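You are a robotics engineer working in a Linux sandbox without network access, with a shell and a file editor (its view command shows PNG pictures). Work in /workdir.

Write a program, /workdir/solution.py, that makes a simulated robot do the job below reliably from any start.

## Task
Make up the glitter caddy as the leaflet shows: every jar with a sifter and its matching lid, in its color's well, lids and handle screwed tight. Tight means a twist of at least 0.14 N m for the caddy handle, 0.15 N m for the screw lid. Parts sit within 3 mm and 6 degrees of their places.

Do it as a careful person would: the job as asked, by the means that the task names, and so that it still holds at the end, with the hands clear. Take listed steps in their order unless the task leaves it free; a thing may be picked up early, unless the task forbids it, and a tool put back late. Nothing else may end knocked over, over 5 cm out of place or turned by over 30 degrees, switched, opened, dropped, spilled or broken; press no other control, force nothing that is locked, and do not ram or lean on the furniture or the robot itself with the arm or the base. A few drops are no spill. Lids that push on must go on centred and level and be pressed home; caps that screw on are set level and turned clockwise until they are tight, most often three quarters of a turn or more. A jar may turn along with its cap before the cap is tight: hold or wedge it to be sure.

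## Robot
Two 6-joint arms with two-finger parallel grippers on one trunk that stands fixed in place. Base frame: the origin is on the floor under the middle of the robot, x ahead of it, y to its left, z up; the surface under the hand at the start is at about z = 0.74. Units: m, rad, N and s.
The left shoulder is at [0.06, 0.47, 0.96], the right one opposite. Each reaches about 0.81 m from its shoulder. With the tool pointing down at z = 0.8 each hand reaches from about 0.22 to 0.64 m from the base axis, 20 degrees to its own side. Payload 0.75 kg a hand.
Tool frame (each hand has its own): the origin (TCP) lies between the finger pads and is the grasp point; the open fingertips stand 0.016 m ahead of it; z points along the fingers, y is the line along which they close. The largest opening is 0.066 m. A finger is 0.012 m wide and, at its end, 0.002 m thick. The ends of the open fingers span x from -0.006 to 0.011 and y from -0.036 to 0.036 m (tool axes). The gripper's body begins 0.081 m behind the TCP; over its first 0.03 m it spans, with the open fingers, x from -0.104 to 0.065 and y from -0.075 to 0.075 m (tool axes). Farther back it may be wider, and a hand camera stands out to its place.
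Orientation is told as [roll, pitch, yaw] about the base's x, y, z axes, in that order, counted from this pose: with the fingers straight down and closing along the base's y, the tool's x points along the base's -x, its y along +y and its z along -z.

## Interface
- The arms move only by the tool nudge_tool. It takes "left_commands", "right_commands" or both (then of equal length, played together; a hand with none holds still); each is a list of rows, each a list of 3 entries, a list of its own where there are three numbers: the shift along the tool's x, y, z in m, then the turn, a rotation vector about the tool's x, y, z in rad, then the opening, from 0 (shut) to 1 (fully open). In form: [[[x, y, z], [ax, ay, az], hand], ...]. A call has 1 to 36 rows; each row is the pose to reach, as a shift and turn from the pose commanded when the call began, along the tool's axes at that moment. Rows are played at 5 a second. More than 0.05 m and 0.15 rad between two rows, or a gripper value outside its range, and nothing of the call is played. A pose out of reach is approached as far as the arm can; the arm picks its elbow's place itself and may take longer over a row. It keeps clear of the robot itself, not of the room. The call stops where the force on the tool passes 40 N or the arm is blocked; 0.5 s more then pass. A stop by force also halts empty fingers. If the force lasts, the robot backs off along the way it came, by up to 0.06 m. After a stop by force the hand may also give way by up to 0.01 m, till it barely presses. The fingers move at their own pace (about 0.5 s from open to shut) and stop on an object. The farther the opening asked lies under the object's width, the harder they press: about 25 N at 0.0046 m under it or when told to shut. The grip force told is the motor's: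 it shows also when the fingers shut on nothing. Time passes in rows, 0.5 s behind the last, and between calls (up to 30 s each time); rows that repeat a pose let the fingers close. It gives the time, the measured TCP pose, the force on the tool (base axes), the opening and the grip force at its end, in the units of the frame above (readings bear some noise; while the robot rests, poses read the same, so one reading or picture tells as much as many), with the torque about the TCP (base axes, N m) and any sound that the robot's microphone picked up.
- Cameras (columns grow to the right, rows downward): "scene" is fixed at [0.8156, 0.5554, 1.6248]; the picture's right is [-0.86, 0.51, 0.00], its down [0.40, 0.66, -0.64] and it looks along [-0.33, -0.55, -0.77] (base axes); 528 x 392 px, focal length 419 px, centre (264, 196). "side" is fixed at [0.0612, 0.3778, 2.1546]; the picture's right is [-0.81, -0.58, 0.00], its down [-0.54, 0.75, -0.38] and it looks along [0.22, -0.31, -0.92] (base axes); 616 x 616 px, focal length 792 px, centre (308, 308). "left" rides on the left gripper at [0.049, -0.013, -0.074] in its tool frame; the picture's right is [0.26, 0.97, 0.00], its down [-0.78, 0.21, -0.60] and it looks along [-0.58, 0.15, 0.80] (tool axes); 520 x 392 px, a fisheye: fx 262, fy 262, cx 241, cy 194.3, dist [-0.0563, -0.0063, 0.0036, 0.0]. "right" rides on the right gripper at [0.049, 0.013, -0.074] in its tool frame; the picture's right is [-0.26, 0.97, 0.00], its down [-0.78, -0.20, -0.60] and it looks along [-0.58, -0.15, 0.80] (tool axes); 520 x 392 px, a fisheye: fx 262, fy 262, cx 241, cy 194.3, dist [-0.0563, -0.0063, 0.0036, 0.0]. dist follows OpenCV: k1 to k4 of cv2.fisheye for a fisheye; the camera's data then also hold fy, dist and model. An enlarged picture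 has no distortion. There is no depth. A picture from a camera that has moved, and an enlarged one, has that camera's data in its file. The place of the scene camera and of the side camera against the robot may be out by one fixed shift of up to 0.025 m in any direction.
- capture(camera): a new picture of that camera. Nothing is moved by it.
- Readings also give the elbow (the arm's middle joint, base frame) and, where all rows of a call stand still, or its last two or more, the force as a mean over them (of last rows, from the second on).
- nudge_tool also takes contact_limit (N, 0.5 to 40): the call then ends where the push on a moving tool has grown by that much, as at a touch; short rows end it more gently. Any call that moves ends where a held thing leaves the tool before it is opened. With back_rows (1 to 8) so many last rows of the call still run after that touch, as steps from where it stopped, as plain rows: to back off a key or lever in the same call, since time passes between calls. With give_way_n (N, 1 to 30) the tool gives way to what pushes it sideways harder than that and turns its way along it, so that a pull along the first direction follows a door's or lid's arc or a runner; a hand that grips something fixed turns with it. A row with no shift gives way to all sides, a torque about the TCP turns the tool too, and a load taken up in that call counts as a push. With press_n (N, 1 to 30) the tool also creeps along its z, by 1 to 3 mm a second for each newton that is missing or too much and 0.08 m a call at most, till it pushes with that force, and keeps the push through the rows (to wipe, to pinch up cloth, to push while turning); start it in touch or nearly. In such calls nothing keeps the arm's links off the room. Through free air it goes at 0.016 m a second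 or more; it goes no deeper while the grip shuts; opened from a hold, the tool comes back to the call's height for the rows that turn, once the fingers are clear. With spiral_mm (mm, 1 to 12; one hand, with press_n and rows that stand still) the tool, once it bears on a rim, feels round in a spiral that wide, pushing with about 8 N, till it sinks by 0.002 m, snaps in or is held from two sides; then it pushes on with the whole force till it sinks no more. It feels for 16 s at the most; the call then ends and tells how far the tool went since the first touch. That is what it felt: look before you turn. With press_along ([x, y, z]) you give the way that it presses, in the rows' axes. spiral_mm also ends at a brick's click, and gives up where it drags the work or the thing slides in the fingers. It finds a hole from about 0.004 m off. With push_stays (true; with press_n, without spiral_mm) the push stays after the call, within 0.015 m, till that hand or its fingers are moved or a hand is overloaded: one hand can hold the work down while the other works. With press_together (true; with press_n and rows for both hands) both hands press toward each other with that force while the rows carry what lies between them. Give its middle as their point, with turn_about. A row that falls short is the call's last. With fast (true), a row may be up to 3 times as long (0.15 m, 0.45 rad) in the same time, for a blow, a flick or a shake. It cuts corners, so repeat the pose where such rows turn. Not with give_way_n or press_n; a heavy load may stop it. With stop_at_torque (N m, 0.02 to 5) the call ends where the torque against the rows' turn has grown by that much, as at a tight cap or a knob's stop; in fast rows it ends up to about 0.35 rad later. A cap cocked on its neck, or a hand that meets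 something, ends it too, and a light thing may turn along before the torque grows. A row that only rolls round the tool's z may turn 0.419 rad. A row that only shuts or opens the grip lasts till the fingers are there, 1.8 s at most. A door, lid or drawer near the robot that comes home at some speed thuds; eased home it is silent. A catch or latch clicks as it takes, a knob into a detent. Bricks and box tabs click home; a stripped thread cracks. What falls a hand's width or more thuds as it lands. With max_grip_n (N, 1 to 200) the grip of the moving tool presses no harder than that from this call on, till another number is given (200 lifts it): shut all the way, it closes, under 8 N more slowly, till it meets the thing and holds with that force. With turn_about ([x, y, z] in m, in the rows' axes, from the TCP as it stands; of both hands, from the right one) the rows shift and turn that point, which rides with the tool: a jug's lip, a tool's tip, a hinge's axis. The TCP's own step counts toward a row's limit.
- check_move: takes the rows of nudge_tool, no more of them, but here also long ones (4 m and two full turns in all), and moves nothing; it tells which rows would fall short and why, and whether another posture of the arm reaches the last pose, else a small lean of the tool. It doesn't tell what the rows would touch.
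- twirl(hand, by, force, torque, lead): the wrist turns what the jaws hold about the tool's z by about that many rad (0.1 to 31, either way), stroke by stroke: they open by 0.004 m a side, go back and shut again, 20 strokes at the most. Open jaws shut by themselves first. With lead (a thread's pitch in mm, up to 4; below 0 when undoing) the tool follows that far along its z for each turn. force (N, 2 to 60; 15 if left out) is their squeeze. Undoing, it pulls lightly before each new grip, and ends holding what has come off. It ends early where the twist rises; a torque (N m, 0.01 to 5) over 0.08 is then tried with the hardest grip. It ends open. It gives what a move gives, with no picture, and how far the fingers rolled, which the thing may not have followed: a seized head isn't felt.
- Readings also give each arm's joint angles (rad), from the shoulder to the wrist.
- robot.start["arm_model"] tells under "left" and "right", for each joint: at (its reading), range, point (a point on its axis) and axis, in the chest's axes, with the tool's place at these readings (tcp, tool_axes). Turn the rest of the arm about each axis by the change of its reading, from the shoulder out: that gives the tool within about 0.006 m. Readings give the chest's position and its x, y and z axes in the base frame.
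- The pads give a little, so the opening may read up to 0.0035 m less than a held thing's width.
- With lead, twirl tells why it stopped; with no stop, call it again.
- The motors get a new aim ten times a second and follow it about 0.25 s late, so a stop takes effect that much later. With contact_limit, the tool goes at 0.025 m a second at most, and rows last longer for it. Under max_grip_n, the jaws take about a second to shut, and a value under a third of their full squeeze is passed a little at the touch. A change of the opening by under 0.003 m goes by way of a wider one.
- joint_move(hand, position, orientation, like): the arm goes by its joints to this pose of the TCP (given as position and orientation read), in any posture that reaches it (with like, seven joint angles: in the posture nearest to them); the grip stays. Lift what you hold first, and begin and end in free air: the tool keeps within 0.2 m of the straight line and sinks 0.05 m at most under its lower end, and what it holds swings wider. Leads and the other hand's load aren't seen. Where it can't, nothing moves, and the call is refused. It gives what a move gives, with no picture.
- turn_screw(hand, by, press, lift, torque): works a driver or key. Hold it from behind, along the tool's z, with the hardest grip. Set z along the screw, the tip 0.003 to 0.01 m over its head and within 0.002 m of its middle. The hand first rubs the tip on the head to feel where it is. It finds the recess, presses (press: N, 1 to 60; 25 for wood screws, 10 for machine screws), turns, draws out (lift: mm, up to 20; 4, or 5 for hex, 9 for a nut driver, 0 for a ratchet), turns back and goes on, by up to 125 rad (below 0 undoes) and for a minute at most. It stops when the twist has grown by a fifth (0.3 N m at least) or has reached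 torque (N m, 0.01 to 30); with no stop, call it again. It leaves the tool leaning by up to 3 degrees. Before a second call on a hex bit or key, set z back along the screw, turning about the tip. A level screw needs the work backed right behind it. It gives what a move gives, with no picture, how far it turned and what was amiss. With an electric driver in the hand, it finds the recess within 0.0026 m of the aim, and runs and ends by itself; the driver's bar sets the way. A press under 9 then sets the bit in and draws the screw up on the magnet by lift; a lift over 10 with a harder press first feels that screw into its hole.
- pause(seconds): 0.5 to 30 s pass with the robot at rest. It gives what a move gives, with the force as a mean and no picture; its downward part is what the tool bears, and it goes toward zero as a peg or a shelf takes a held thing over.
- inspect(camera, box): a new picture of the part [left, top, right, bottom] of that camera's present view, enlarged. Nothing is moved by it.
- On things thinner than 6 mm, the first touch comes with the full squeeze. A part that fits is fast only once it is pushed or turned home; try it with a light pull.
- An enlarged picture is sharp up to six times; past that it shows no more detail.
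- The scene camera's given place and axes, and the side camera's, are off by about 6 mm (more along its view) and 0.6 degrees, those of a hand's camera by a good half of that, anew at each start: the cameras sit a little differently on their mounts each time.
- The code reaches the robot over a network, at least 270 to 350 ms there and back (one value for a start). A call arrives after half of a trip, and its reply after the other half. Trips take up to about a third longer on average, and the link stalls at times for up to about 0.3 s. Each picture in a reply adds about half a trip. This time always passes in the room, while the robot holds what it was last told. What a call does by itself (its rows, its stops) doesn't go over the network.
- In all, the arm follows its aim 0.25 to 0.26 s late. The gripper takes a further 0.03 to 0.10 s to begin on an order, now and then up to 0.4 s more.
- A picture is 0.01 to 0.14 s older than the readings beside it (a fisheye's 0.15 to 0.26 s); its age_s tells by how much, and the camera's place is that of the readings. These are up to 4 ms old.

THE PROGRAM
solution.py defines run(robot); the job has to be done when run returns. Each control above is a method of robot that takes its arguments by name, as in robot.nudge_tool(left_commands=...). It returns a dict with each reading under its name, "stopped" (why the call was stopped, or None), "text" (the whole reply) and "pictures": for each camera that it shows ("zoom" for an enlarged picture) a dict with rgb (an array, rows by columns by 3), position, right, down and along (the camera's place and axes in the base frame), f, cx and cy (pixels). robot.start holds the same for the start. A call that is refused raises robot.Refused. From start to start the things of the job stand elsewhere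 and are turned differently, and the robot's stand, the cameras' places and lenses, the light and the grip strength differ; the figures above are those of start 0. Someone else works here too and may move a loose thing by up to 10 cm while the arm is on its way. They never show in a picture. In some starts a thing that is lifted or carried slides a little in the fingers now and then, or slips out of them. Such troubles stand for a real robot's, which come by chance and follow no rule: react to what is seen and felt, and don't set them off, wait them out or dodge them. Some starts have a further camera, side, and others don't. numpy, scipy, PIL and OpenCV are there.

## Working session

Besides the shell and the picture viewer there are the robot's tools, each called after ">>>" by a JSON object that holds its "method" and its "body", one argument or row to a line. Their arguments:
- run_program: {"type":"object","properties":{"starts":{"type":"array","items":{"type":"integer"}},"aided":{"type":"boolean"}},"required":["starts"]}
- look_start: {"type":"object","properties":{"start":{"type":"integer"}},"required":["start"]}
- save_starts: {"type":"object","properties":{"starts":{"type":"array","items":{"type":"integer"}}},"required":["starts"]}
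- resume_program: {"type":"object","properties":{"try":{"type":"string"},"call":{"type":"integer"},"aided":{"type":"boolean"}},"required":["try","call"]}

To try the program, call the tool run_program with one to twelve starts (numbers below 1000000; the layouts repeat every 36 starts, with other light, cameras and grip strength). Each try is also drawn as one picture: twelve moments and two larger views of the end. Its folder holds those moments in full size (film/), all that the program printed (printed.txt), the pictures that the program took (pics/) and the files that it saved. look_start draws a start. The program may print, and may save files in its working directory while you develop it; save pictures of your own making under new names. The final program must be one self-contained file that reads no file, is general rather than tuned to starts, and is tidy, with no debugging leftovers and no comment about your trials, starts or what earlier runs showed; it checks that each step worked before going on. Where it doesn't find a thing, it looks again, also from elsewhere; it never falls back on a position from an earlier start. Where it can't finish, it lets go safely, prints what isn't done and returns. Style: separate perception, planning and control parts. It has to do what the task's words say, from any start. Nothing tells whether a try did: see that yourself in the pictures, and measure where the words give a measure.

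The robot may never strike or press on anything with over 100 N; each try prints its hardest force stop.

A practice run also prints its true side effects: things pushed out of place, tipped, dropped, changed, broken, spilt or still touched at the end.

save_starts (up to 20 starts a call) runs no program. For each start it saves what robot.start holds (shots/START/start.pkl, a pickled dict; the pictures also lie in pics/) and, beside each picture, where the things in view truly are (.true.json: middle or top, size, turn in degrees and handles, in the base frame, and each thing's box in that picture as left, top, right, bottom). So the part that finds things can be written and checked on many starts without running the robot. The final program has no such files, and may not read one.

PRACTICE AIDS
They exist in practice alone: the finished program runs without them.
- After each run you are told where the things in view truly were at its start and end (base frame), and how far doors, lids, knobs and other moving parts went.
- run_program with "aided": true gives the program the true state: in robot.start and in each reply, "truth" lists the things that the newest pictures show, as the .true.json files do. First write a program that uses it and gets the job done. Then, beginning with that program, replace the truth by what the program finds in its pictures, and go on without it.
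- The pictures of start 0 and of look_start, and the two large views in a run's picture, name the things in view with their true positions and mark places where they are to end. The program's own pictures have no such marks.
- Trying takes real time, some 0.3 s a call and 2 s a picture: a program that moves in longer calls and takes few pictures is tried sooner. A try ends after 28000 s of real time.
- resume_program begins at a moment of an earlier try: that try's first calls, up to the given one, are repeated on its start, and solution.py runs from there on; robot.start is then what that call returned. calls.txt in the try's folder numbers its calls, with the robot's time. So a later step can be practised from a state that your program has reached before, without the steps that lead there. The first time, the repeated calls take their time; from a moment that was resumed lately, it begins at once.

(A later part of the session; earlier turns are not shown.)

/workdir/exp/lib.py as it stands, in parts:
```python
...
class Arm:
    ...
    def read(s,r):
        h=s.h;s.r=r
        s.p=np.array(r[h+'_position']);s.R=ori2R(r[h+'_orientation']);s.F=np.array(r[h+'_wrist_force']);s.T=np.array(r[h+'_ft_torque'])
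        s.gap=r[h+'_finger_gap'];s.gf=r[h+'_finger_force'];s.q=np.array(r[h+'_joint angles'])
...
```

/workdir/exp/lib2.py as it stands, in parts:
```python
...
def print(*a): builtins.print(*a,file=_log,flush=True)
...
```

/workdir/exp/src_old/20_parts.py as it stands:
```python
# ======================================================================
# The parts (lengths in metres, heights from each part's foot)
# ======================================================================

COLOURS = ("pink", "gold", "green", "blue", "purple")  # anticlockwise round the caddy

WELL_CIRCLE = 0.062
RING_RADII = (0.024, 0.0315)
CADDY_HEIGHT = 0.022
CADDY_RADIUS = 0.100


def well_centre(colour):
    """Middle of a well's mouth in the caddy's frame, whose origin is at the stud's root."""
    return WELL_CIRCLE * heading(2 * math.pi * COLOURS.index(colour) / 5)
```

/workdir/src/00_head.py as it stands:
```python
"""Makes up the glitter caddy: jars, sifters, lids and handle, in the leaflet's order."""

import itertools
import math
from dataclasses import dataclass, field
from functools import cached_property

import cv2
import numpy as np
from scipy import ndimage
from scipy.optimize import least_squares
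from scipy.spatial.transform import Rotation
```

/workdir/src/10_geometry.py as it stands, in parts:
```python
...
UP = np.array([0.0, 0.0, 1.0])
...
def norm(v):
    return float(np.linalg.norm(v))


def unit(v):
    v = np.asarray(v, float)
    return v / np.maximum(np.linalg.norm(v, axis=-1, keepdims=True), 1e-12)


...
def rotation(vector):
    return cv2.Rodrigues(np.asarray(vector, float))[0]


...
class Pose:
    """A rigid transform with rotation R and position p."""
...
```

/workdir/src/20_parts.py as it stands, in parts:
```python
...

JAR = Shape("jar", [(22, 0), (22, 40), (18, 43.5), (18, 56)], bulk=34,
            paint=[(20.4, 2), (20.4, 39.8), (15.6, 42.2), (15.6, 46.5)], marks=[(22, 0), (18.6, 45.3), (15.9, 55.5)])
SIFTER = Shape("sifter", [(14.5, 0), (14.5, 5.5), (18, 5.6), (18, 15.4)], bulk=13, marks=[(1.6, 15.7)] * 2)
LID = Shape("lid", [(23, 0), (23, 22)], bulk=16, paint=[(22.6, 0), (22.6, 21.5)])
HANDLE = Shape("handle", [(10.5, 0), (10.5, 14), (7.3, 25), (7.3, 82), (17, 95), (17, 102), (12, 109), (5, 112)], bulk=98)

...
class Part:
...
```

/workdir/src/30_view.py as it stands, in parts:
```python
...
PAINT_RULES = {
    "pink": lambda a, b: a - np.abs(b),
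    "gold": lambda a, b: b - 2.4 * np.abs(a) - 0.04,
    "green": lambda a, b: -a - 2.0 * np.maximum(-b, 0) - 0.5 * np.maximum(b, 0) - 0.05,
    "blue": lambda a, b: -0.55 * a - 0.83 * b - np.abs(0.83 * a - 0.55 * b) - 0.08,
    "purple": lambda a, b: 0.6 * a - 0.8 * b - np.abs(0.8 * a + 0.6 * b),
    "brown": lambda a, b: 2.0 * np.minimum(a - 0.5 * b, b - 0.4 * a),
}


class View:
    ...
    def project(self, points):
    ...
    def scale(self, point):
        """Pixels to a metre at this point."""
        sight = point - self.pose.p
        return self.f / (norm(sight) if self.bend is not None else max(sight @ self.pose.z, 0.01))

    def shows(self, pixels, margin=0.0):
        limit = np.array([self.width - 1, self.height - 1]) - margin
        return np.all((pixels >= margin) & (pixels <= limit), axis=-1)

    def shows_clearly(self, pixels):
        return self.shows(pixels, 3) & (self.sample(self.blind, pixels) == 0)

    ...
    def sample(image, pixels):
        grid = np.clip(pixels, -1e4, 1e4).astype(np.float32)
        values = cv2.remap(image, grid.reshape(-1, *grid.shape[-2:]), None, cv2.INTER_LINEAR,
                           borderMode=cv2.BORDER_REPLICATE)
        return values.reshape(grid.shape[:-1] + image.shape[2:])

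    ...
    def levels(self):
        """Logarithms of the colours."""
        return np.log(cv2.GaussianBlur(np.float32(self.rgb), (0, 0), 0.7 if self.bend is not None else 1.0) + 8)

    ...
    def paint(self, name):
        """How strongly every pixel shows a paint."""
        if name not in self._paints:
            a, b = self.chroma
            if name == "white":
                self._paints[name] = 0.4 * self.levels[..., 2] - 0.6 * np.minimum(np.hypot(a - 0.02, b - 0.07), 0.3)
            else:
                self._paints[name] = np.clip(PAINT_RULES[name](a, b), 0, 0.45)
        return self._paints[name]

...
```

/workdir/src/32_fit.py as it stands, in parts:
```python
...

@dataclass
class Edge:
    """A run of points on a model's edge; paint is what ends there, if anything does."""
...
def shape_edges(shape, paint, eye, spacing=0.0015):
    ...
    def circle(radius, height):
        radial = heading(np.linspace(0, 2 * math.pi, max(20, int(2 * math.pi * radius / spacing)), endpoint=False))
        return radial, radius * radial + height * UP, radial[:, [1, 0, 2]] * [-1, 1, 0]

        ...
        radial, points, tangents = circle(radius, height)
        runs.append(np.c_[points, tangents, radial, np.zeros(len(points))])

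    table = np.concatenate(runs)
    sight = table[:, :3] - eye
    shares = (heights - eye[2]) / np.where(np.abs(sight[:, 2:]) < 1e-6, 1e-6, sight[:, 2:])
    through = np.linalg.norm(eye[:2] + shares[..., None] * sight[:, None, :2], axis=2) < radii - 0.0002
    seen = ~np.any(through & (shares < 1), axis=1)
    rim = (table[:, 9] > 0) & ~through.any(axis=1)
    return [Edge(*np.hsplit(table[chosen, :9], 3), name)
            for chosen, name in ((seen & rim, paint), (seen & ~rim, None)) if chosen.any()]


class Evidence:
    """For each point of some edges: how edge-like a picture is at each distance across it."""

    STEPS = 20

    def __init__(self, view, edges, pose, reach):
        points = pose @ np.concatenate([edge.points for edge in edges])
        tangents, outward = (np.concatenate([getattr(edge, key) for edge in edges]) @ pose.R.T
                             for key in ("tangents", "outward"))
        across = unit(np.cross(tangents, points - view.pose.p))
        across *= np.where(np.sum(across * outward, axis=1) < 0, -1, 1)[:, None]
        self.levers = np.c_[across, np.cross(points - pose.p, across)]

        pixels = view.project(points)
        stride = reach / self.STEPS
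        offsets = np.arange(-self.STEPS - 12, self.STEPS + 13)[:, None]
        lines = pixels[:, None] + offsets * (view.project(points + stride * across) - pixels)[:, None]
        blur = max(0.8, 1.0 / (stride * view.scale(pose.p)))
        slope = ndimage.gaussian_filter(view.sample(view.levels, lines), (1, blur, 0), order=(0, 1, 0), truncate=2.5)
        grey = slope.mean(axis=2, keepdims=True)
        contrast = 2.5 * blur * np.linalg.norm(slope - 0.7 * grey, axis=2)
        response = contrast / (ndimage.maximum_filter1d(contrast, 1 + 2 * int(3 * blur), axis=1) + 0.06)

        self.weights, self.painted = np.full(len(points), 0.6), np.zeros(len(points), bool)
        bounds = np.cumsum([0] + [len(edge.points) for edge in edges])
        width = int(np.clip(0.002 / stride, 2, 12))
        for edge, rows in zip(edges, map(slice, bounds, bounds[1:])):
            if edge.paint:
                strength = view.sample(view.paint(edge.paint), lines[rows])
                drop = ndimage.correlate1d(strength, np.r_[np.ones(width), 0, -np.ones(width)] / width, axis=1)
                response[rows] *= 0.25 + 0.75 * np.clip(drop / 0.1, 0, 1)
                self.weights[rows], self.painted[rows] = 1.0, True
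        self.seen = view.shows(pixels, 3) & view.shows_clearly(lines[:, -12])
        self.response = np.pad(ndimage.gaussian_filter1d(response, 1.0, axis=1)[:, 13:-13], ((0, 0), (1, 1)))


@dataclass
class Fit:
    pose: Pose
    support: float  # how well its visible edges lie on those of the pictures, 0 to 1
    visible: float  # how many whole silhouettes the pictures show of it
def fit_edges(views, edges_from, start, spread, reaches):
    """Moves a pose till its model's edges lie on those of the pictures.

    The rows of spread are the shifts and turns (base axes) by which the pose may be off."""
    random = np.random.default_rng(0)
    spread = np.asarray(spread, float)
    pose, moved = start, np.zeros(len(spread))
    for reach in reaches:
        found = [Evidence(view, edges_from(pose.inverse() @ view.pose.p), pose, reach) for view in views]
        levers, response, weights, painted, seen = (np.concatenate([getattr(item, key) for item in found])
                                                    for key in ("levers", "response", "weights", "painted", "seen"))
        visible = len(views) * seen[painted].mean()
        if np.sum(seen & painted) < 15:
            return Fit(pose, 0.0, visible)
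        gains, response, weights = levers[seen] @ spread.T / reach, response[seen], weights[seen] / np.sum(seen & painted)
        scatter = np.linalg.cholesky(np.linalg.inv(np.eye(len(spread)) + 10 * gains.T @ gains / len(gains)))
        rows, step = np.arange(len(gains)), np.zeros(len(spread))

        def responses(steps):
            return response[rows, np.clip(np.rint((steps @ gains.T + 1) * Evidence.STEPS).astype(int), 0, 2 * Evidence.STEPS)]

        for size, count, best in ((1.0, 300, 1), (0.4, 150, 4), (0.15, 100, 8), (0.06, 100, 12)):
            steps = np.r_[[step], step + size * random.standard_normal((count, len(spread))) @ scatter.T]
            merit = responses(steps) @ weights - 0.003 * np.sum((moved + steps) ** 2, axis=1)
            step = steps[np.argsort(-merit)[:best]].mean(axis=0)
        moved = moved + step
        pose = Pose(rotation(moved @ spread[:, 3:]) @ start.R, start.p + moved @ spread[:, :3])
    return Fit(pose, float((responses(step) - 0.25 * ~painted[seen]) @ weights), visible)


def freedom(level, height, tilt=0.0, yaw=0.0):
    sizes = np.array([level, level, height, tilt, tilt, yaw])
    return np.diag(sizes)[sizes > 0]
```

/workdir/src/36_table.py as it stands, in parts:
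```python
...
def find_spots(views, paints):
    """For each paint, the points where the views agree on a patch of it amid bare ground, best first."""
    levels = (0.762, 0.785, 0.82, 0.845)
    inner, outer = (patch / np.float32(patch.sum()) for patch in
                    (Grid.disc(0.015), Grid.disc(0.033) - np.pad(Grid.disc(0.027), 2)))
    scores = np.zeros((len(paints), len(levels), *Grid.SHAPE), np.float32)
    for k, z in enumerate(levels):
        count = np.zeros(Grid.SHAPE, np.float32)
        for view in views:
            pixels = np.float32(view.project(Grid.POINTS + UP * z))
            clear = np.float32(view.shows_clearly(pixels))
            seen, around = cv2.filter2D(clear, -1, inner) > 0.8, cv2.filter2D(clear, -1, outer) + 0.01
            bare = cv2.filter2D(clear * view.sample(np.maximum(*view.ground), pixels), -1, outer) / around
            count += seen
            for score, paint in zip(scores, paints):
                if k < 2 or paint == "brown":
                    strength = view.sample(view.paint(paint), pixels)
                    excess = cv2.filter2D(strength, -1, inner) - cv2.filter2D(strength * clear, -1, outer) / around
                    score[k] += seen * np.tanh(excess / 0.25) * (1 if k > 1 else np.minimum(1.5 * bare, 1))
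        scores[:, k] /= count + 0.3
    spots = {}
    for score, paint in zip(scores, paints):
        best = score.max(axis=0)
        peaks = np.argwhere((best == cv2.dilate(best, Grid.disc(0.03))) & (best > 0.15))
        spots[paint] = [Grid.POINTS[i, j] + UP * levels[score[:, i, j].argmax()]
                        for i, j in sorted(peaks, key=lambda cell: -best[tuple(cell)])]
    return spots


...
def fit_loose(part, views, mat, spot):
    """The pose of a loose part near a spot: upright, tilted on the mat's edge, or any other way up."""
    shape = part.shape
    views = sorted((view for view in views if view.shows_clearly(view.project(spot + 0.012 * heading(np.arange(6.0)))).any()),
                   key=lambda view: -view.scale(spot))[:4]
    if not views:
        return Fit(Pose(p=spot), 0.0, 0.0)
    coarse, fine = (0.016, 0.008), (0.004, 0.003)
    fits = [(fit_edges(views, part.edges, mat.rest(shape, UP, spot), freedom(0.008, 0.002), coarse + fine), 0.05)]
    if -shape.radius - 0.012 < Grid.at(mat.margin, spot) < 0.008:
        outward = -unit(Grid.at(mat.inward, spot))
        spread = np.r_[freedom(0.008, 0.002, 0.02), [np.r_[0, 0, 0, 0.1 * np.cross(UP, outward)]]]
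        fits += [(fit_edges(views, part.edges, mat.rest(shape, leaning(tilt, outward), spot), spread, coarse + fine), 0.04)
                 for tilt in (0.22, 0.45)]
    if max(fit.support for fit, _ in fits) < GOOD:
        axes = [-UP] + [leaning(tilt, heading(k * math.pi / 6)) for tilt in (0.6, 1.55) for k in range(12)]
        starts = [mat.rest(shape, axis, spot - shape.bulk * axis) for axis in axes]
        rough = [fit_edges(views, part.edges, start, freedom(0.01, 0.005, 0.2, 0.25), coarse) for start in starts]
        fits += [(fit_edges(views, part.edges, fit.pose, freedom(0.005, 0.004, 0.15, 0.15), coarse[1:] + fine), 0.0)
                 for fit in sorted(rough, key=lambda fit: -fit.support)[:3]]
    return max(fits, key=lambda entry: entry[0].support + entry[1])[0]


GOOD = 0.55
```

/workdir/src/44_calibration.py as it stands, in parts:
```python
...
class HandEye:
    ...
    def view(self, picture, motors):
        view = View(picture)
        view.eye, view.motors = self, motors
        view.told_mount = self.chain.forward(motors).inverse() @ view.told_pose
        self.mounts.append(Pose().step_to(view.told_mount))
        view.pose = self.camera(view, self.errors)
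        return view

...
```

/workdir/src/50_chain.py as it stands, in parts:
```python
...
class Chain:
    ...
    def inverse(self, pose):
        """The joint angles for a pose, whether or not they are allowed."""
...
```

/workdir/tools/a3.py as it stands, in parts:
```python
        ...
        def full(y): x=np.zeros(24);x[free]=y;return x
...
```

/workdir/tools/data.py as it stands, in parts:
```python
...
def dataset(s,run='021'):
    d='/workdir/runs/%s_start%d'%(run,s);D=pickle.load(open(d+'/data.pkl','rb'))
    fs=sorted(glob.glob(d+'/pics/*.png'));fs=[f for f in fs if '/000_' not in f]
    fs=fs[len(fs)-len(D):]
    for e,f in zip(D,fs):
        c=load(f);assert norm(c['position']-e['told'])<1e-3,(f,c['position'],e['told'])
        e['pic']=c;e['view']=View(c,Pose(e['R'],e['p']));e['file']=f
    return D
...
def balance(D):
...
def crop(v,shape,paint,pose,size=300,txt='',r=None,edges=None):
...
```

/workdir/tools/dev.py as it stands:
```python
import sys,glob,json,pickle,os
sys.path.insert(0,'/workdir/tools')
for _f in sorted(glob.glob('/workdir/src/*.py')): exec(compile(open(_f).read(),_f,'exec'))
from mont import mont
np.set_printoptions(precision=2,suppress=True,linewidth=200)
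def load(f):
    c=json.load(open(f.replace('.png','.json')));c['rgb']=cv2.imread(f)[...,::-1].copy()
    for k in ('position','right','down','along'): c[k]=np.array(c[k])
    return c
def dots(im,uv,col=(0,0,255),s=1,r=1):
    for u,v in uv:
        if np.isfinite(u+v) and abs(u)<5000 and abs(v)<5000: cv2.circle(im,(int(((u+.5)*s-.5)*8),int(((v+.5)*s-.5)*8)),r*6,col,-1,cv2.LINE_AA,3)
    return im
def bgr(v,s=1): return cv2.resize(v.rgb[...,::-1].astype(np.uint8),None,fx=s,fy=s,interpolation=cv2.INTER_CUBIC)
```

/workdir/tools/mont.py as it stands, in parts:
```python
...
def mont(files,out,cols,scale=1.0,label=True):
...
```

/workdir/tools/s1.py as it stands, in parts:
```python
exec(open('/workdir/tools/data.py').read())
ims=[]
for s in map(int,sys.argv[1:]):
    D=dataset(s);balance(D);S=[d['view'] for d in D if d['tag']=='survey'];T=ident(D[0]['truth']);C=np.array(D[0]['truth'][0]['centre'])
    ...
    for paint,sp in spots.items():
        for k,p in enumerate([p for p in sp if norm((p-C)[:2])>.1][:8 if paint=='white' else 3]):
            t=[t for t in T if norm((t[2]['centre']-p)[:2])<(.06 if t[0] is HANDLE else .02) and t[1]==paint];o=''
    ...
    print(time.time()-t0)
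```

View /workdir/view/a.png

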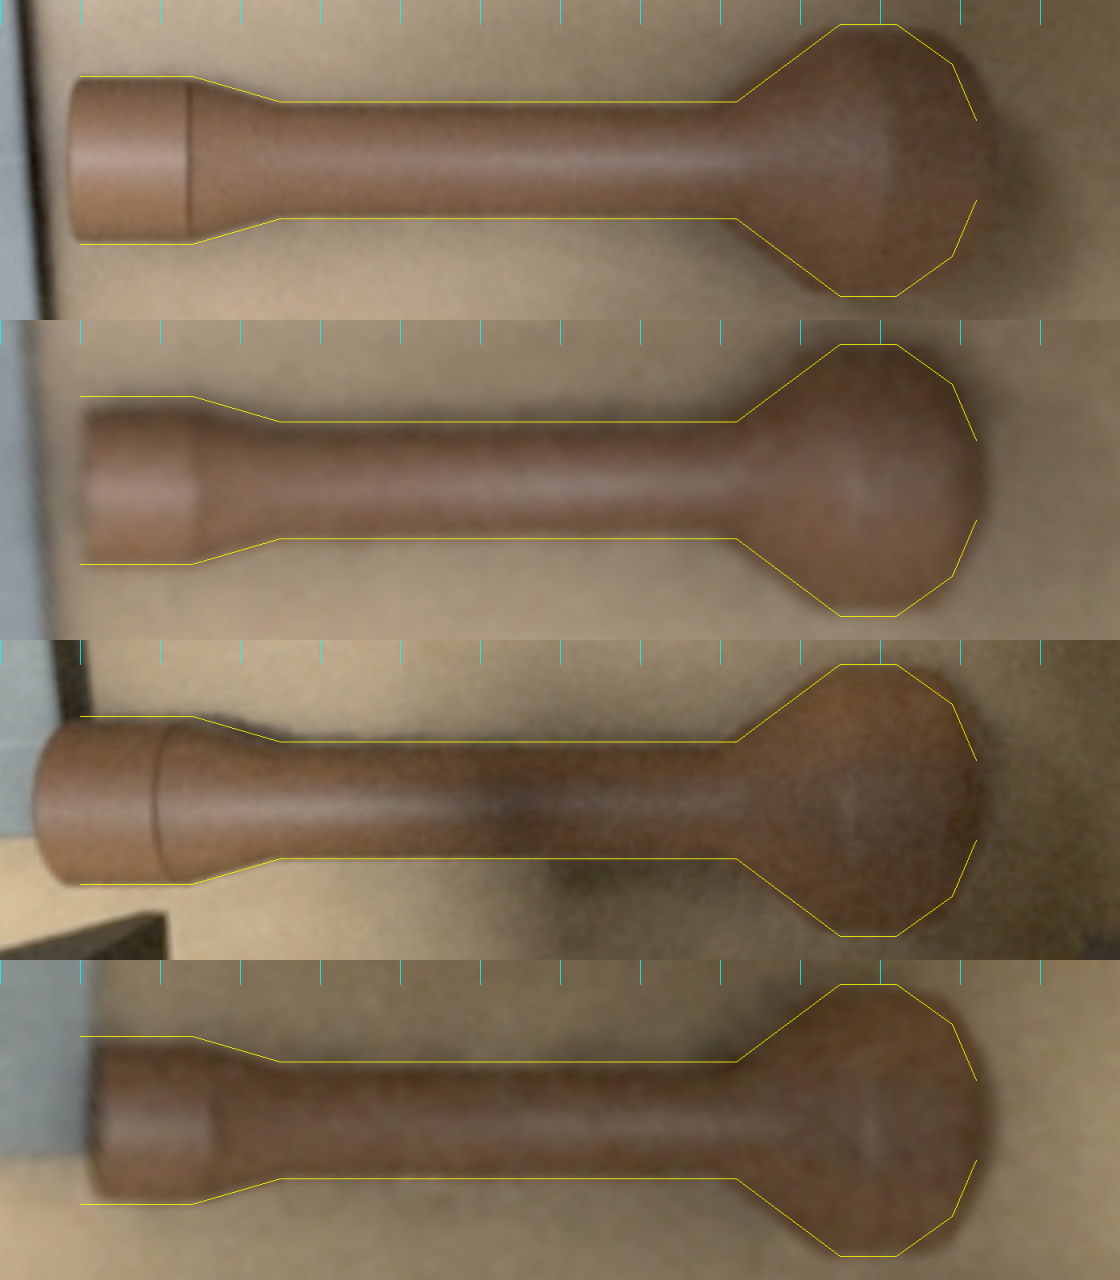

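```bash
cd /workdir && python3 - <<'E'
s=open('src/20_parts.py').read()
s=s.replace('''[(10.5, 0), (10.5, 14), (7.3, 25), (7.3, 82), (17, 95), (17, 102), (12, 109), (5, 112)], bulk=98)''','''[(10, 0), (10, 14.3), (7, 24), (7, 78.5), (14.5, 90), (16.7, 95), (17, 99),
                          (15.5, 104), (11.5, 108.7), (4, 112)], bulk=98)''').replace("marks=[(1.6, 15.7)] * 2","marks=[(1.6, 15.7)]")
open('src/20_parts.py','w').write(s)
s=open('src/00_head.py').read()
s=s.replace("from scipy.spatial.transform","from scipy.spatial import cKDTree\nfrom scipy.spatial.transform")
open('src/00_head.py','w').write(s)
s=open('src/30_view.py').read()
s=s.replace('''            a, b = self.chroma
            if name == "white":
                self._paints[name] = 0.4 * self.levels[..., 2] - 0.6 * np.minimum(np.hypot(a - 0.02, b - 0.07), 0.3)
            else:
                self._paints[name] = np.clip(PAINT_RULES[name](a, b), 0, 0.45)
''','''            self._paints[name] = np.clip(PAINT_RULES[name](*self.chroma), 0, 0.45)
''').replace('''b - 0.4 * a),
''','''b - 0.4 * a),
    "white": lambda a, b: 0.3 - 3.0 * np.maximum(np.hypot(a - 0.025, (b - 2 * a) / 2), 0.03),
''')
open('src/30_view.py','w').write(s)
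s=open('src/32_fit.py').read()
s=s.replace("max(20, int(","max(32, int(")
s=s.replace('''    rim = (table[:, 9] > 0) & ~through.any(axis=1)
''','''    rim = (table[:, 9] > 0) & ~through.any(axis=1)

    rank = np.where(rim, -1, np.repeat(np.arange(len(runs)), [len(run) for run in runs]))
    pairs = cKDTree(unit(sight) * norm(eye)).query_pairs(0.6 * spacing, output_type="ndarray")
    first, second = np.r_[pairs, pairs[:, ::-1]].T
    seen[second[seen[first] & (rank[first] < rank[second])]] = False  # edges that coincide count once
''')
s=s.replace('''                self.weights[rows], self.painted[rows] = 1.0, True
''','''                self.weights[rows], self.painted[rows] = 1.0, True
            else:
                response[rows] -= response[rows].mean(axis=1, keepdims=True) + 0.1
''').replace("float((responses(step) - 0.25 * ~painted[seen]) @ weights)","float(responses(step) @ weights)").replace("np.full(len(points), 0.6)","np.full(len(points), 0.8)")
open('src/32_fit.py','w').write(s)
s=open('src/36_table.py').read()
s=s.replace("GOOD = 0.55","GOOD = 0.62").replace('''    return spots
''','''        if DEBUG: print(paint,np.sort(best[tuple(peaks.T)])[::-1][:8])
    return spots
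''')+'DEBUG=1\n'
open('src/36_table.py','w').write(s)
E
sed -i 's/\[:8 if paint/[:6 if paint/' tools/s1.py; (python3 tools/s1.py 4 > /tmp/o4 &  python3 tools/s1.py 13 > /tmp/o13; wait; cat /tmp/o4 /tmp/o13)
```

```text
4 mat [ 285. -525.    0.] [618. 333.   0.] 0.3598301410675049
pink [0.84 0.67 0.4  0.3 ]
gold [0.8  0.63 0.48 0.23 0.22 0.2  0.17]
green [0.72 0.54 0.44 0.41 0.31 0.21 0.18 0.17]
blue [0.85 0.84 0.6  0.36 0.3  0.26 0.23 0.21]
purple [0.82 0.78 0.65 0.46 0.34 0.34 0.26 0.24]
white [0.62 0.61 0.59 0.54 0.45 0.45 0.44 0.42]
brown [0.35 0.33 0.32 0.3  0.28 0.24 0.24 0.23]
3.0630927085876465 {'pink': 4, 'gold': 7, 'green': 8, 'blue': 11, 'purple': 10, 'white': 51, 'brown': 17}
pink [ 630. -360.] lid t12  j s0.42 v2.6 t  1 l s0.84 v2.7 t 11 [5. 5. 0.]
pink [363.  75.] jar t0  j s0.65 v2.0 t  0 [1. 3. 1.] l s0.48 v2.0 t  9
pink [ 753. -192.] --  j s0.39 v1.7 t 37 l s0.29 v1.8 t 41
gold [ 486. -489.] lid t0  j s0.56 v2.6 t175 l s0.79 v2.7 t  0 [6. 4. 0.]
gold [543. 309.] jar t0  j s0.47 v3.8 t  0 [-2.  5.  0.] l s0.36 v3.9 t 16
gold [ 723. -159.] --  j s0.35 v2.0 t 49 l s0.33 v2.0 t 33
gree [ 312. -384.] lid t0  j s0.40 v2.0 t  0 l s0.81 v2.0 t  0 [5. 3. 1.]
gree [420. 363.] --  j s0.33 v1.8 t 89 l s0.32 v1.9 t 87
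gree [918. 276.] --  j s0.41 v0.9 t 44 l s0.39 v0.9 t 66
blue [492.  72.] jar t0  j s0.66 v4.0 t179 [  1.   4. -15.] l s0.43 v4.0 t  8
blue [ 501. -312.] lid t0  j s0.40 v3.0 t178 l s0.82 v3.0 t  0 [5. 4. 0.]
blue [ 675. -222.] --  j s0.29 v2.0 t 35 l s0.33 v2.0 t 99
purp [ 390. -450.] --  j s0.55 v2.0 t170 l s0.82 v2.0 t  0
purp [ 267. -123.] jar t12  j s0.65 v2.0 t177 [  1.   1. -17.] l s0.41 v2.0 t  0
purp [732. 687.] --  j s0.50 v0.6 t 47 l s0.61 v0.6 t 29
whit [ 321. -297.] sifter t0  s s0.84 v3.0 t  0 [ 5.  3. -0.]
whit [ 594. -294.] sifter t0  s s0.69 v3.0 t  0 [ 5.  5. -1.]
whit [468. 210.] sifter t0  s s0.75 v3.2 t  0 [-1.  4. -0.]
whit [279.  -6.] sifter t28  s s0.79 v2.0 t 28 [ 1.  2. -0.]
whit [ 675. -270.] --  s s0.31 v2.8 t120
whit [648. -15.] --  s s0.23 v1.4 t  0
brow [ 615. -618.] handle t86  h s0.48 v1.0 t 82 [ 8.  4. -4.]
brow [708. -45.] --  h s0.25 v1.8 t172
brow [888.  15.] --  h s0.27 v0.8 t 40
66.36762499809265
13 mat [ 330. -477.    0.] [663. 381.   0.] 0.34906578063964844
pink [0.81 0.75 0.57 0.18]
gold [0.73 0.66 0.63 0.27 0.27 0.16]
green [0.84 0.53 0.5  0.23 0.22 0.2  0.18 0.17]
blue [0.82 0.81 0.64 0.28 0.25 0.19 0.18 0.15]
purple [0.82 0.82 0.63 0.26]
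white [0.59 0.58 0.57 0.54 0.42 0.41 0.4  0.38]
brown [0.4  0.36 0.35 0.32 0.26 0.15]
2.992994546890259 {'pink': 4, 'gold': 6, 'green': 8, 'blue': 8, 'purple': 4, 'white': 40, 'brown': 6}
pink [ 372. -357.] lid t0  j s0.57 v2.0 t177 l s0.83 v2.0 t  0 [-1.  2.  2.]
pink [519. 381.] jar t0  j s0.71 v2.0 t  1 [-5.  3.  0.] l s0.52 v2.0 t  8
pink [783. -99.] --  j s0.24 v2.8 t 48 l s0.20 v2.8 t 82
gold [ 519. -402.] lid t0  j s0.48 v3.7 t 18 l s0.77 v3.7 t  0 [-0.  3.  1.]
gold [306. 288.] jar t13  j s0.47 v2.0 t 11 [-4.  2. -1.] l s0.32 v2.0 t 21
gold [ 879. -570.] --  j s0.31 v1.1 t 47 l s0.27 v1.2 t 67
gree [ 564. -318.] lid t0  j s0.45 v2.5 t175 l s0.79 v2.4 t  0 [-1.  3.  0.]
gree [390. 414.] jar t90  j s0.47 v1.0 t162 [-7. -3. 16.] l s0.54 v1.0 t104
gree [726. -78.] --  j s0.32 v1.5 t 38 l s0.38 v1.2 t 93
blue [ 642. -465.] lid t0  j s0.57 v2.4 t170 l s0.85 v2.4 t  0 [-0.  4. -0.]
blue [483. 240.] jar t0  j s0.63 v3.5 t  0 [-4.  3. -1.] l s0.44 v3.5 t 12
blue [ 699. -132.] --  j s0.28 v1.7 t 26 l s0.34 v2.0 t 99
purp [ 408. -480.] --  j s0.50 v2.2 t167 l s0.83 v2.4 t 17
purp [537. 138.] jar t0  j s0.58 v2.9 t  0 [-3.  4. -0.] l s0.39 v2.8 t  9
purp [ 750. -144.] --  j s0.35 v2.0 t 44 l s0.31 v1.9 t 40
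whit [ 324. -255.] sifter t24  s s0.83 v2.5 t 24 [-1.  2. -0.]
whit [630. 156.] sifter t0  s s0.77 v2.2 t  0 [-3.  4. -2.]
whit [ 444. -216.] sifter t0  s s0.79 v3.0 t  0 [-2.  2. -0.]
whit [363. 198.] sifter t0  s s0.79 v2.3 t  0 [-4.  2. -2.]
whit [ 693. -171.] --  s s0.32 v2.7 t123
whit [273. 189.] --  s s0.12 v1.9 t  0
brow [ 657. -387.] handle t0  h s0.48 v1.7 t  0 [-1.  3.  2.]
brow [771.  36.] --  h s0.20 v2.0 t  0
brow [750. 156.] --  h s0.21 v2.0 t 41
64.65293478965759
```

```bash
cd /workdir && cat > tools/s2.py <<'E'
exec(open('/workdir/tools/data.py').read())
DEBUG=0
ims=[]
for s,paint,p in ((4,'green',(.42,.363)),(13,'green',(.39,.414)),(4,'gold',(.543,.309)),(13,'gold',(.306,.288))):
    D=dataset(s);balance(D);S=[e['view'] for e in D if e['tag']=='survey'];mat=Mat(S);p=np.r_[p,.77]
    H=[e['view'] for e in D if 'jar' in e['tag'] and norm(e['P']-p)<.04]
    F=fit_loose(Part(JAR,paint),S+H,mat,p)
    for v in H+[v for v in S if v.shows(v.project(p))]:
        G=fit_edges([v],Part(JAR,paint).edges,F.pose,freedom(.0002,0),[.003]);ims.append(crop(v,JAR,paint,F.pose,360,'%.2f %.2f'%(F.support,G.support)))
mont(ims,'view/a.png',5)
E
python3 tools/s2.py
```

```text
(no output)
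```

View /workdir/view/a.png

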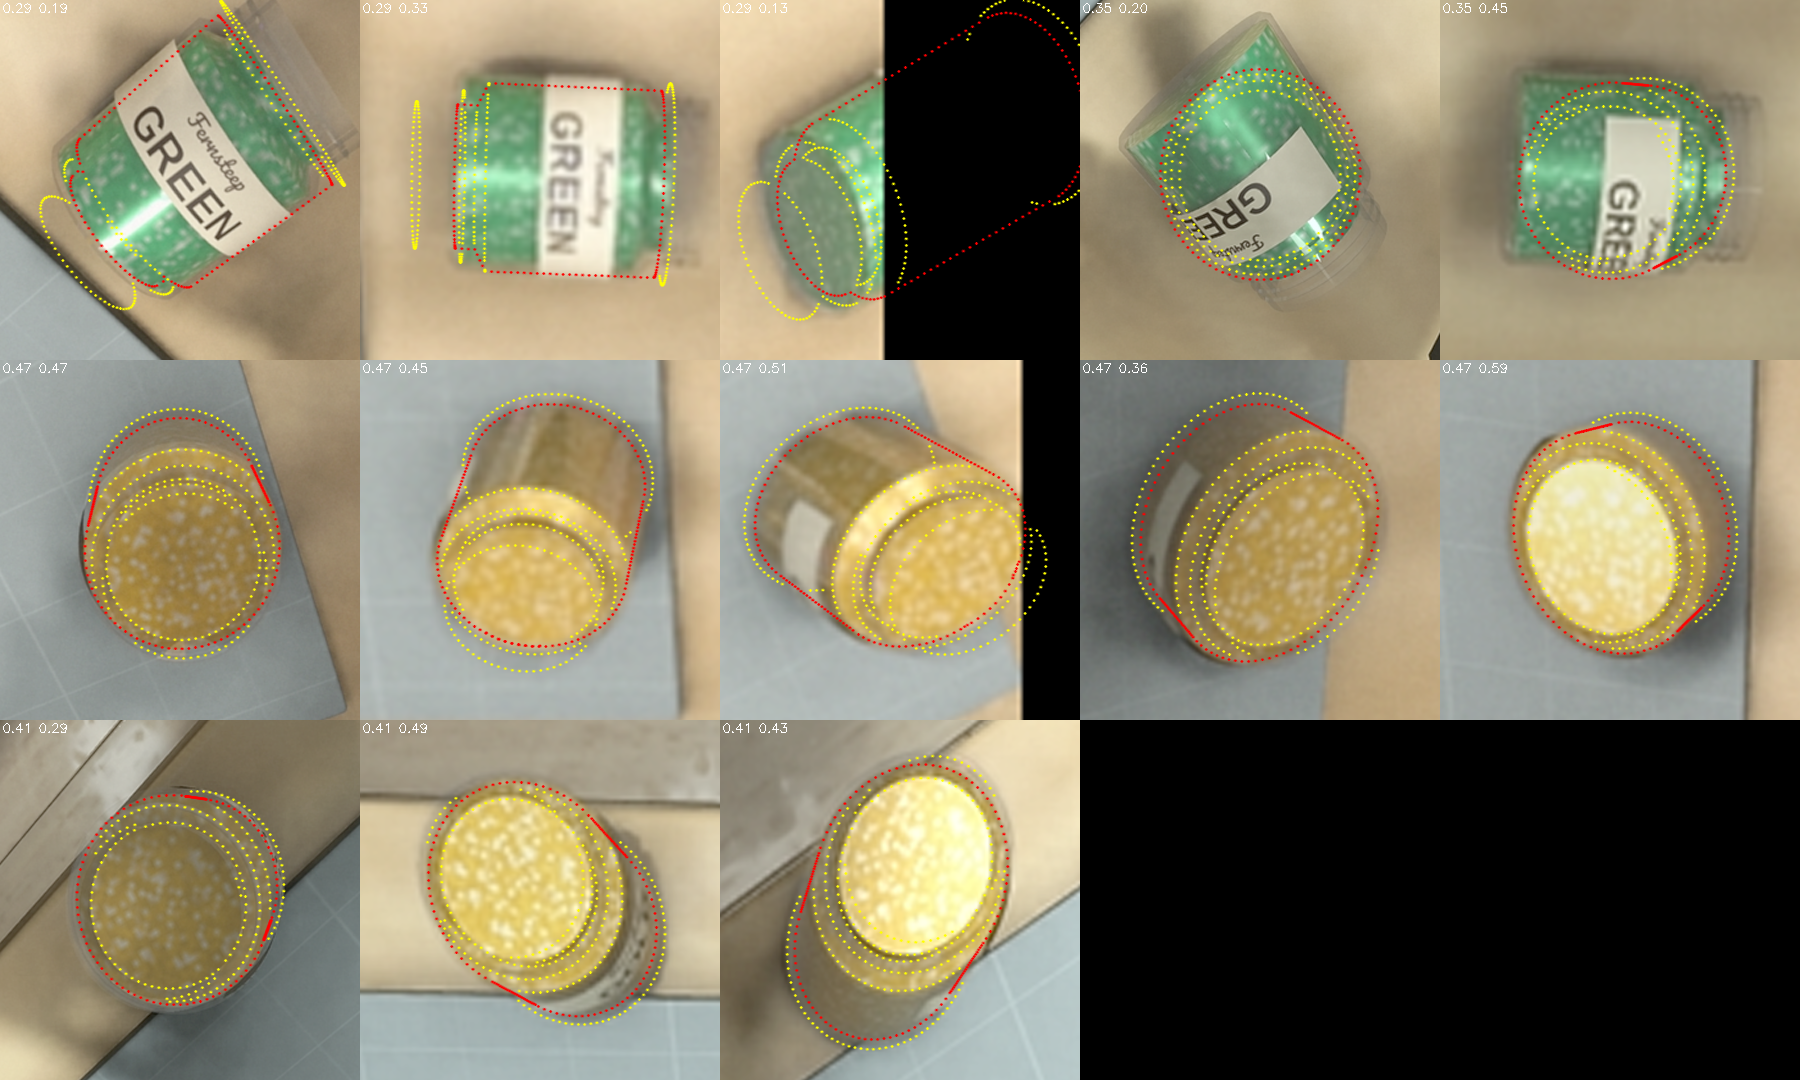

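```bash
cd /workdir && python3 - <<'E'
s=open('src/20_parts.py').read()
s=s.replace("bulk=34,","bulk=24,").replace("(15.6, 46.5)], marks=[(22, 0), (18.6, 45.3), (15.9, 55.5)])","(15.6, 46.5)],\n            marks=[(22, 0), (22.1, 20), (22.1, 36), (18.6, 45.3), (15.9, 55.5)])")
open('src/20_parts.py','w').write(s)
s=open('src/32_fit.py').read()
s=s.replace('''        self.response = np.pad(ndimage.gaussian_filter1d(response, 1.0, axis=1)[:, 13:-13], ((0, 0), (1, 1)))
''','''        self.response = response[:, 12:-12]
''').replace('''                response[rows] -= response[rows].mean(axis=1, keepdims=True) + 0.1
''','''                response[rows] = np.maximum(response[rows] - response[rows].mean(axis=1, keepdims=True), 0)
''').replace('''        self.weights, self.painted = np.full(len(points), 0.8), np.zeros(len(points), bool)
''','''        self.painted = np.zeros(len(points), bool)
''').replace("self.weights[rows], self.painted[rows] = 1.0, True","self.painted[rows] = True")
i=s.index('    random = np.random');j=s.index('def freedom')
s=s[:i]+'''    spread = np.asarray(spread, float)
    pose, moved = start, np.zeros(len(spread))
    offsets = np.linspace(-1, 1, 2 * Evidence.STEPS + 1, dtype=np.float32)
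    for reach in reaches:
        found = [Evidence(view, edges_from(pose.inverse() @ view.pose.p), pose, reach) for view in views]
        levers, response, painted, seen = (np.concatenate([getattr(item, key) for item in found])
                                           for key in ("levers", "response", "painted", "seen"))
        visible = len(views) * seen[painted].mean()
        if np.sum(seen & painted) < 15:
            return Fit(pose, 0.0, visible)
        gains, response, painted = levers[seen] @ spread.T / reach, response[seen], painted[seen]
        step = np.zeros(len(spread))
        for width in (0.45, 0.45, 0.3, 0.3, 0.2, 0.2, 0.15, 0.15):
            misses = offsets - np.float32(gains @ step)[:, None]
            near = response * np.exp(-0.5 * (misses / np.float32(width)) ** 2)
            pulls = near * response**2
            weighted = gains.T * near.max(axis=1) ** 2 * 30 / (painted.sum() * width**2)
            step = step + np.linalg.solve(weighted @ gains + np.eye(len(step)),
                                          weighted @ (np.sum(pulls * misses, axis=1) / (pulls.sum(axis=1) + 1e-6)) - moved - step)
        moved = moved + step
        pose = Pose(rotation(moved @ spread[:, 3:]) @ start.R, start.p + moved @ spread[:, :3])
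    return Fit(pose, float(np.sum(near.max(axis=1) - 0.15 * ~painted) / painted.sum()), visible)


'''+s[j:]
open('src/32_fit.py','w').write(s)
s=open('src/36_table.py').read()
s=s.replace("axes = [-UP] + [","axes = [-UP] * (shape.length < 0.03) + [")
open('src/36_table.py','w').write(s)
E
time python3 tools/s2.py
```

```text
real	0m9.116s
user	0m9.273s
sys	0m0.112s
```

View /workdir/view/a.png

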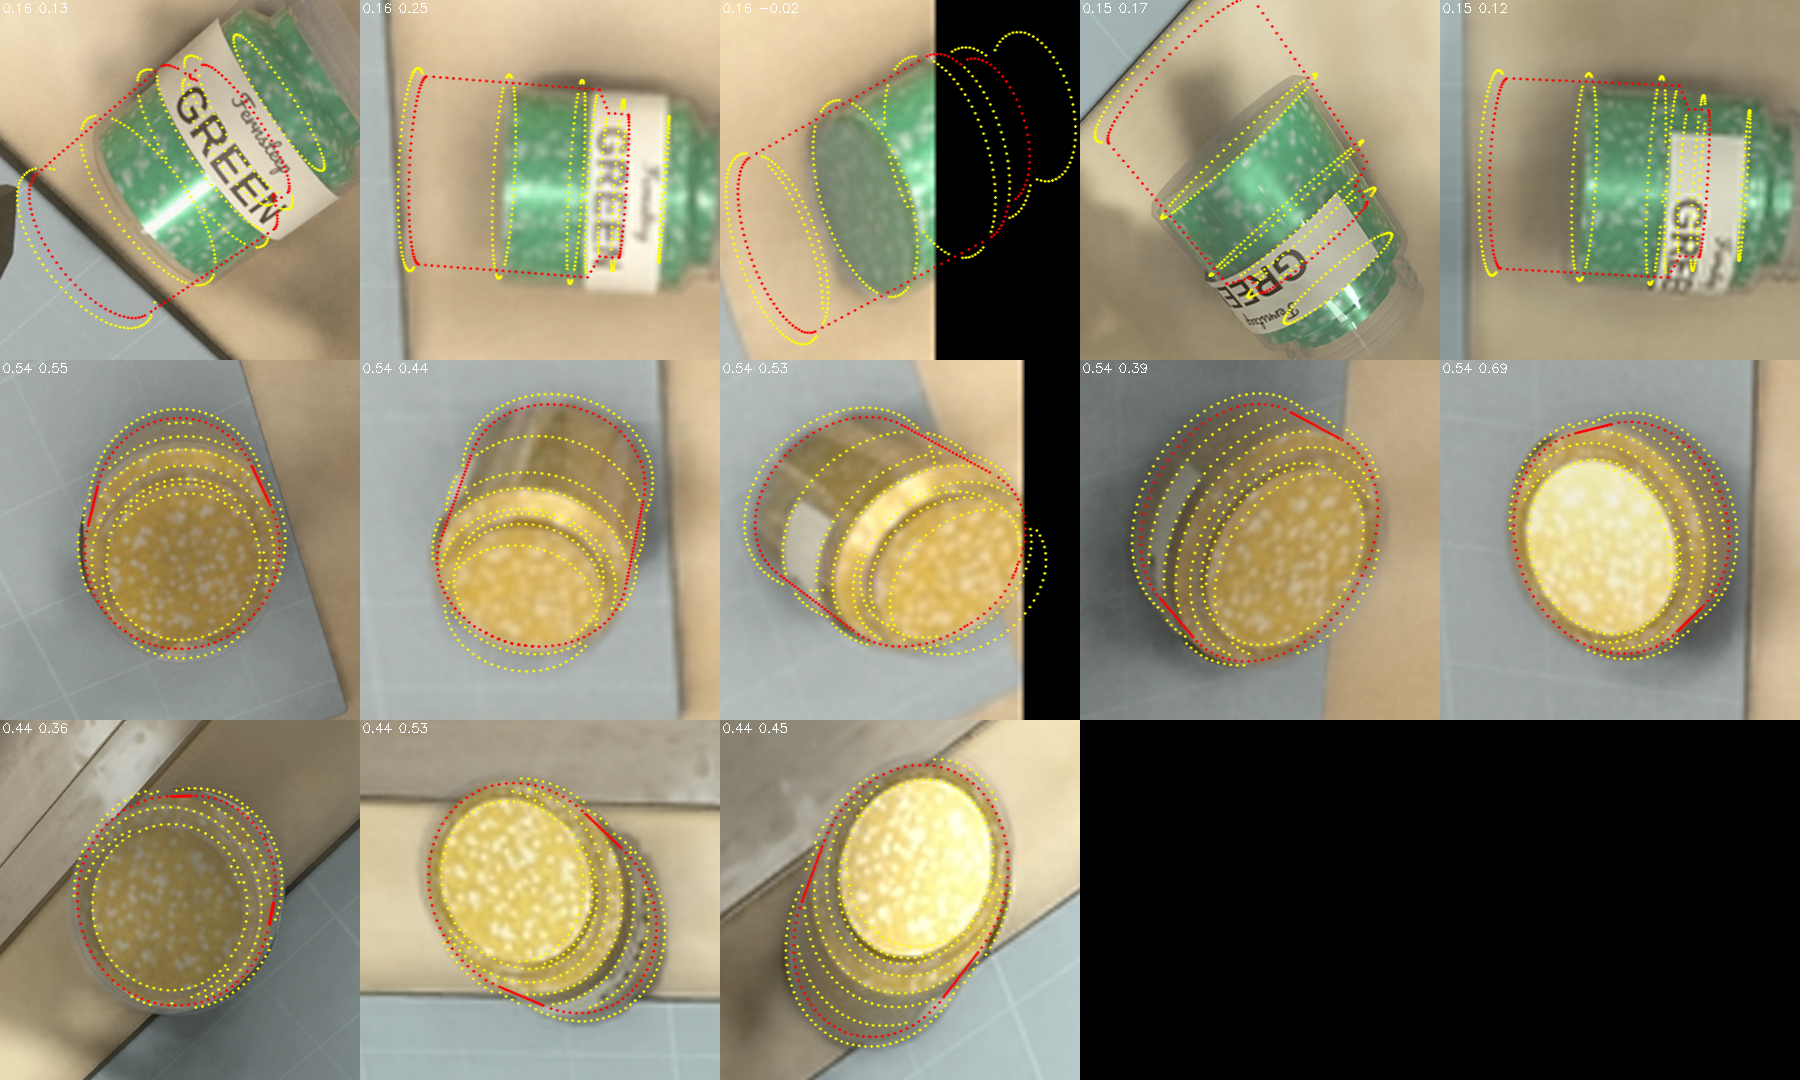

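```bash
cd /workdir && python3 - <<'E'
s=open('src/32_fit.py').read()
i=s.index('class Evidence');j=s.index('@dataclass\nclass Fit')
s=s[:i]+'''class Evidence:
    """For each point of an edge: how much a picture looks like it at each distance across it."""

    STEPS, SPARE = 20, 12

    def __init__(self, view, edge, pose, reach):
        points = pose @ edge.points
        across = unit(np.cross(edge.tangents @ pose.R.T, points - view.pose.p))
        across *= np.where(np.sum(across * (edge.outward @ pose.R.T), axis=1) < 0, -1, 1)[:, None]
        pixels, stride = view.project(points), reach / self.STEPS
        offsets = np.arange(-self.STEPS - self.SPARE, self.STEPS + self.SPARE + 1)[:, None]
        lines = np.float32(pixels[:, None] + offsets * (view.project(points + stride * across) - pixels)[:, None])

        if reach >= ROUGH:
            filled = 1.0 - view.sample(np.maximum(*view.ground), lines)
            strength = np.minimum(view.sample(view.paint(edge.paint), lines), 0.2) + 0.2 * filled
            response = self._drop(strength / 0.35, 0.006 / stride)
        else:
            response = self._sharpness(view.sample(view.levels, lines), max(0.8, 1 / (stride * view.scale(pose.p))))
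            if edge.paint:
                response *= 0.3 + 0.7 * self._drop(view.sample(view.paint(edge.paint), lines) / 0.1, 0.002 / stride)
            else:
                response = np.maximum(response - response.mean(axis=1, keepdims=True), 0)
        self.response = response[:, self.SPARE:-self.SPARE]
        self.levers = np.c_[across, np.cross(points - pose.p, across)]
        self.painted = np.full(len(points), bool(edge.paint))
        self.seen = view.shows(pixels, 3) & view.shows_clearly(view.project(points + 0.002 * across))

    def _drop(self, strength, width):
        width = int(np.clip(width, 2, self.SPARE))
        return np.clip(ndimage.correlate1d(strength, np.r_[np.ones(width), 0, -np.ones(width)] / width, axis=1), 0, 1)

    @staticmethod
    def _sharpness(levels, blur):
        slope = ndimage.gaussian_filter(levels, (1, blur, 0), order=(0, 1, 0), truncate=2.5)
        contrast = 2.5 * blur * np.linalg.norm(slope - 0.7 * slope.mean(axis=2, keepdims=True), axis=2)
        return contrast / (ndimage.maximum_filter1d(contrast, 1 + 2 * int(3 * blur), axis=1) + 0.06)


'''+s[j:]
s=s.replace('''        found = [Evidence(view, edges_from(pose.inverse() @ view.pose.p), pose, reach) for view in views]
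''','''        found = [Evidence(view, edge, pose, reach) for view in views
                 for edge in edges_from(pose.inverse() @ view.pose.p) if edge.paint or reach < ROUGH]
''').replace('''@dataclass
class Edge:''','''ROUGH = 0.01  # searches this wide go by the silhouette alone


@dataclass
class Edge:''')
open('src/32_fit.py','w').write(s)
s=open('src/36_table.py').read()
s=s.replace("coarse, fine = (0.016, 0.008), (0.004, 0.003)","coarse, fine = (0.024, 0.012), (0.005, 0.003)").replace("coarse[1:] + fine), 0.0)","coarse[1:] + fine), 0.0)").replace("[:3]]\n    return max","[:6]]\n    return max")
open('src/36_table.py','w').write(s)
E
time python3 tools/s2.py;  (python3 tools/s1.py 4 > /tmp/o4 &  python3 tools/s1.py 13 > /tmp/o13; wait; cat /tmp/o4 /tmp/o13 | grep -v '^[a-z]* \[0\.')
```

```text
4 mat [ 285. -525.    0.] [618. 333.   0.] 0.3623483180999756
2.962879180908203 {'pink': 4, 'gold': 7, 'green': 8, 'blue': 11, 'purple': 10, 'white': 51, 'brown': 17}
pink [ 630. -360.] lid t12  j s0.34 v2.7 t  0 l s0.84 v2.7 t 12 [5. 5. 0.]
pink [363.  75.] jar t0  j s0.72 v2.0 t  0 [1. 3. 1.] l s0.47 v2.0 t 30
pink [ 753. -192.] --  j s0.21 v1.7 t 36 l s0.28 v1.7 t 30
gold [ 486. -489.] lid t0  j s0.44 v2.6 t  0 l s0.79 v2.7 t  0 [6. 4. 1.]
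gold [543. 309.] jar t0  j s0.53 v3.8 t  0 [-2.  4. -0.] l s0.37 v3.8 t 75
gold [ 723. -159.] --  j s0.35 v2.0 t 35 l s0.34 v2.0 t 89
gree [ 312. -384.] lid t0  j s0.39 v2.0 t  0 l s0.81 v2.0 t  0 [6. 2. 1.]
gree [420. 363.] --  j s0.48 v1.8 t 88 l s0.42 v1.8 t 39
gree [918. 276.] --  j s0.42 v0.8 t 86 l s0.41 v0.8 t 93
blue [492.  72.] jar t0  j s0.60 v4.0 t  0 [ 1.  4. -0.] l s0.44 v4.0 t 12
blue [ 501. -312.] lid t0  j s0.27 v3.0 t  0 l s0.82 v3.0 t  0 [5. 4. 0.]
blue [ 675. -222.] --  j s0.27 v2.0 t 34 l s0.32 v2.0 t 86
purp [ 390. -450.] --  j s0.40 v2.0 t 26 l s0.83 v2.0 t  0
purp [ 267. -123.] jar t12  j s0.58 v2.0 t  0 [ 1.  2. -3.] l s0.40 v2.0 t  0
purp [732. 687.] --  j s0.32 v0.7 t 44 l s0.56 v0.7 t 66
whit [ 321. -297.] sifter t0  s s0.87 v3.0 t  0 [ 5.  3. -0.]
whit [ 594. -294.] sifter t0  s s0.71 v3.0 t  0 [ 5.  5. -1.]
whit [468. 210.] sifter t0  s s0.78 v3.3 t  0 [-1.  4.  0.]
whit [279.  -6.] sifter t28  s s0.79 v2.0 t 27 [1. 2. 0.]
whit [ 675. -270.] --  s s0.20 v2.3 t 75
whit [648. -15.] --  s s0.26 v1.4 t110
brow [ 615. -618.] handle t86  h s0.50 v1.0 t 87 [ 7.  5. -1.]
brow [708. -45.] --  h s0.20 v1.6 t  0
brow [888.  15.] --  h s0.22 v0.9 t 36
17.616848707199097
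13 mat [ 330. -477.    0.] [663. 381.   0.] 0.35476064682006836
2.979112386703491 {'pink': 4, 'gold': 6, 'green': 8, 'blue': 8, 'purple': 4, 'white': 40, 'brown': 6}
pink [ 372. -357.] lid t0  j s0.43 v2.0 t  0 l s0.83 v2.0 t  0 [-1.  2.  1.]
pink [519. 381.] jar t0  j s0.81 v2.0 t  0 [-5.  4. -0.] l s0.48 v2.0 t  5
pink [783. -99.] --  j s0.06 v3.0 t 50 l s0.10 v3.0 t  0
gold [ 519. -402.] lid t0  j s0.37 v3.8 t  0 l s0.77 v3.8 t  0 [-0.  3.  0.]
gold [306. 288.] jar t13  j s0.49 v2.0 t 10 [-4.  2. -1.] l s0.33 v2.0 t 23
gold [ 879. -570.] --  j s0.25 v1.1 t 45 l s0.30 v1.2 t 70
gree [ 564. -318.] lid t0  j s0.40 v2.4 t  6 l s0.79 v2.4 t  0 [-1.  3.  0.]
gree [390. 414.] jar t90  j s0.54 v1.0 t 84 [-4.  5. -0.] l s0.56 v1.0 t105
gree [726. -78.] --  j s0.18 v1.4 t 44 l s0.29 v1.3 t 94
blue [ 642. -465.] lid t0  j s0.34 v2.4 t  0 l s0.86 v2.4 t  0 [-0.  4.  0.]
blue [483. 240.] jar t0  j s0.67 v3.5 t  0 [-4.  3. -1.] l s0.46 v3.5 t 12
blue [ 699. -132.] --  j s0.32 v1.7 t 28 l s0.35 v1.8 t 88
purp [ 408. -480.] --  j s0.35 v2.2 t 17 l s0.83 v2.4 t 17
purp [537. 138.] jar t0  j s0.59 v2.9 t  0 [-3.  4. -0.] l s0.41 v2.9 t 74
purp [ 750. -144.] --  j s0.31 v1.9 t 40 l s0.35 v2.0 t 27
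whit [ 324. -255.] sifter t24  s s0.87 v2.5 t 24 [-1.  2. -0.]
whit [630. 156.] sifter t0  s s0.79 v2.2 t  0 [-4.  4. -1.]
whit [ 444. -216.] sifter t0  s s0.83 v3.0 t  0 [-2.  2. -0.]
whit [363. 198.] sifter t0  s s0.82 v2.3 t  0 [-4.  2. -2.]
whit [ 693. -171.] --  s s0.27 v2.5 t 83
whit [273. 189.] --  s s0.12 v1.8 t  0
brow [ 657. -387.] handle t0  h s0.51 v1.7 t  0 [-0.  3.  1.]
brow [771.  36.] --  h s0.22 v2.0 t  0
brow [750. 156.] --  h s0.20 v2.0 t 35
17.605515241622925
real	0m7.432s
user	0m7.537s
sys	0m0.122s
```

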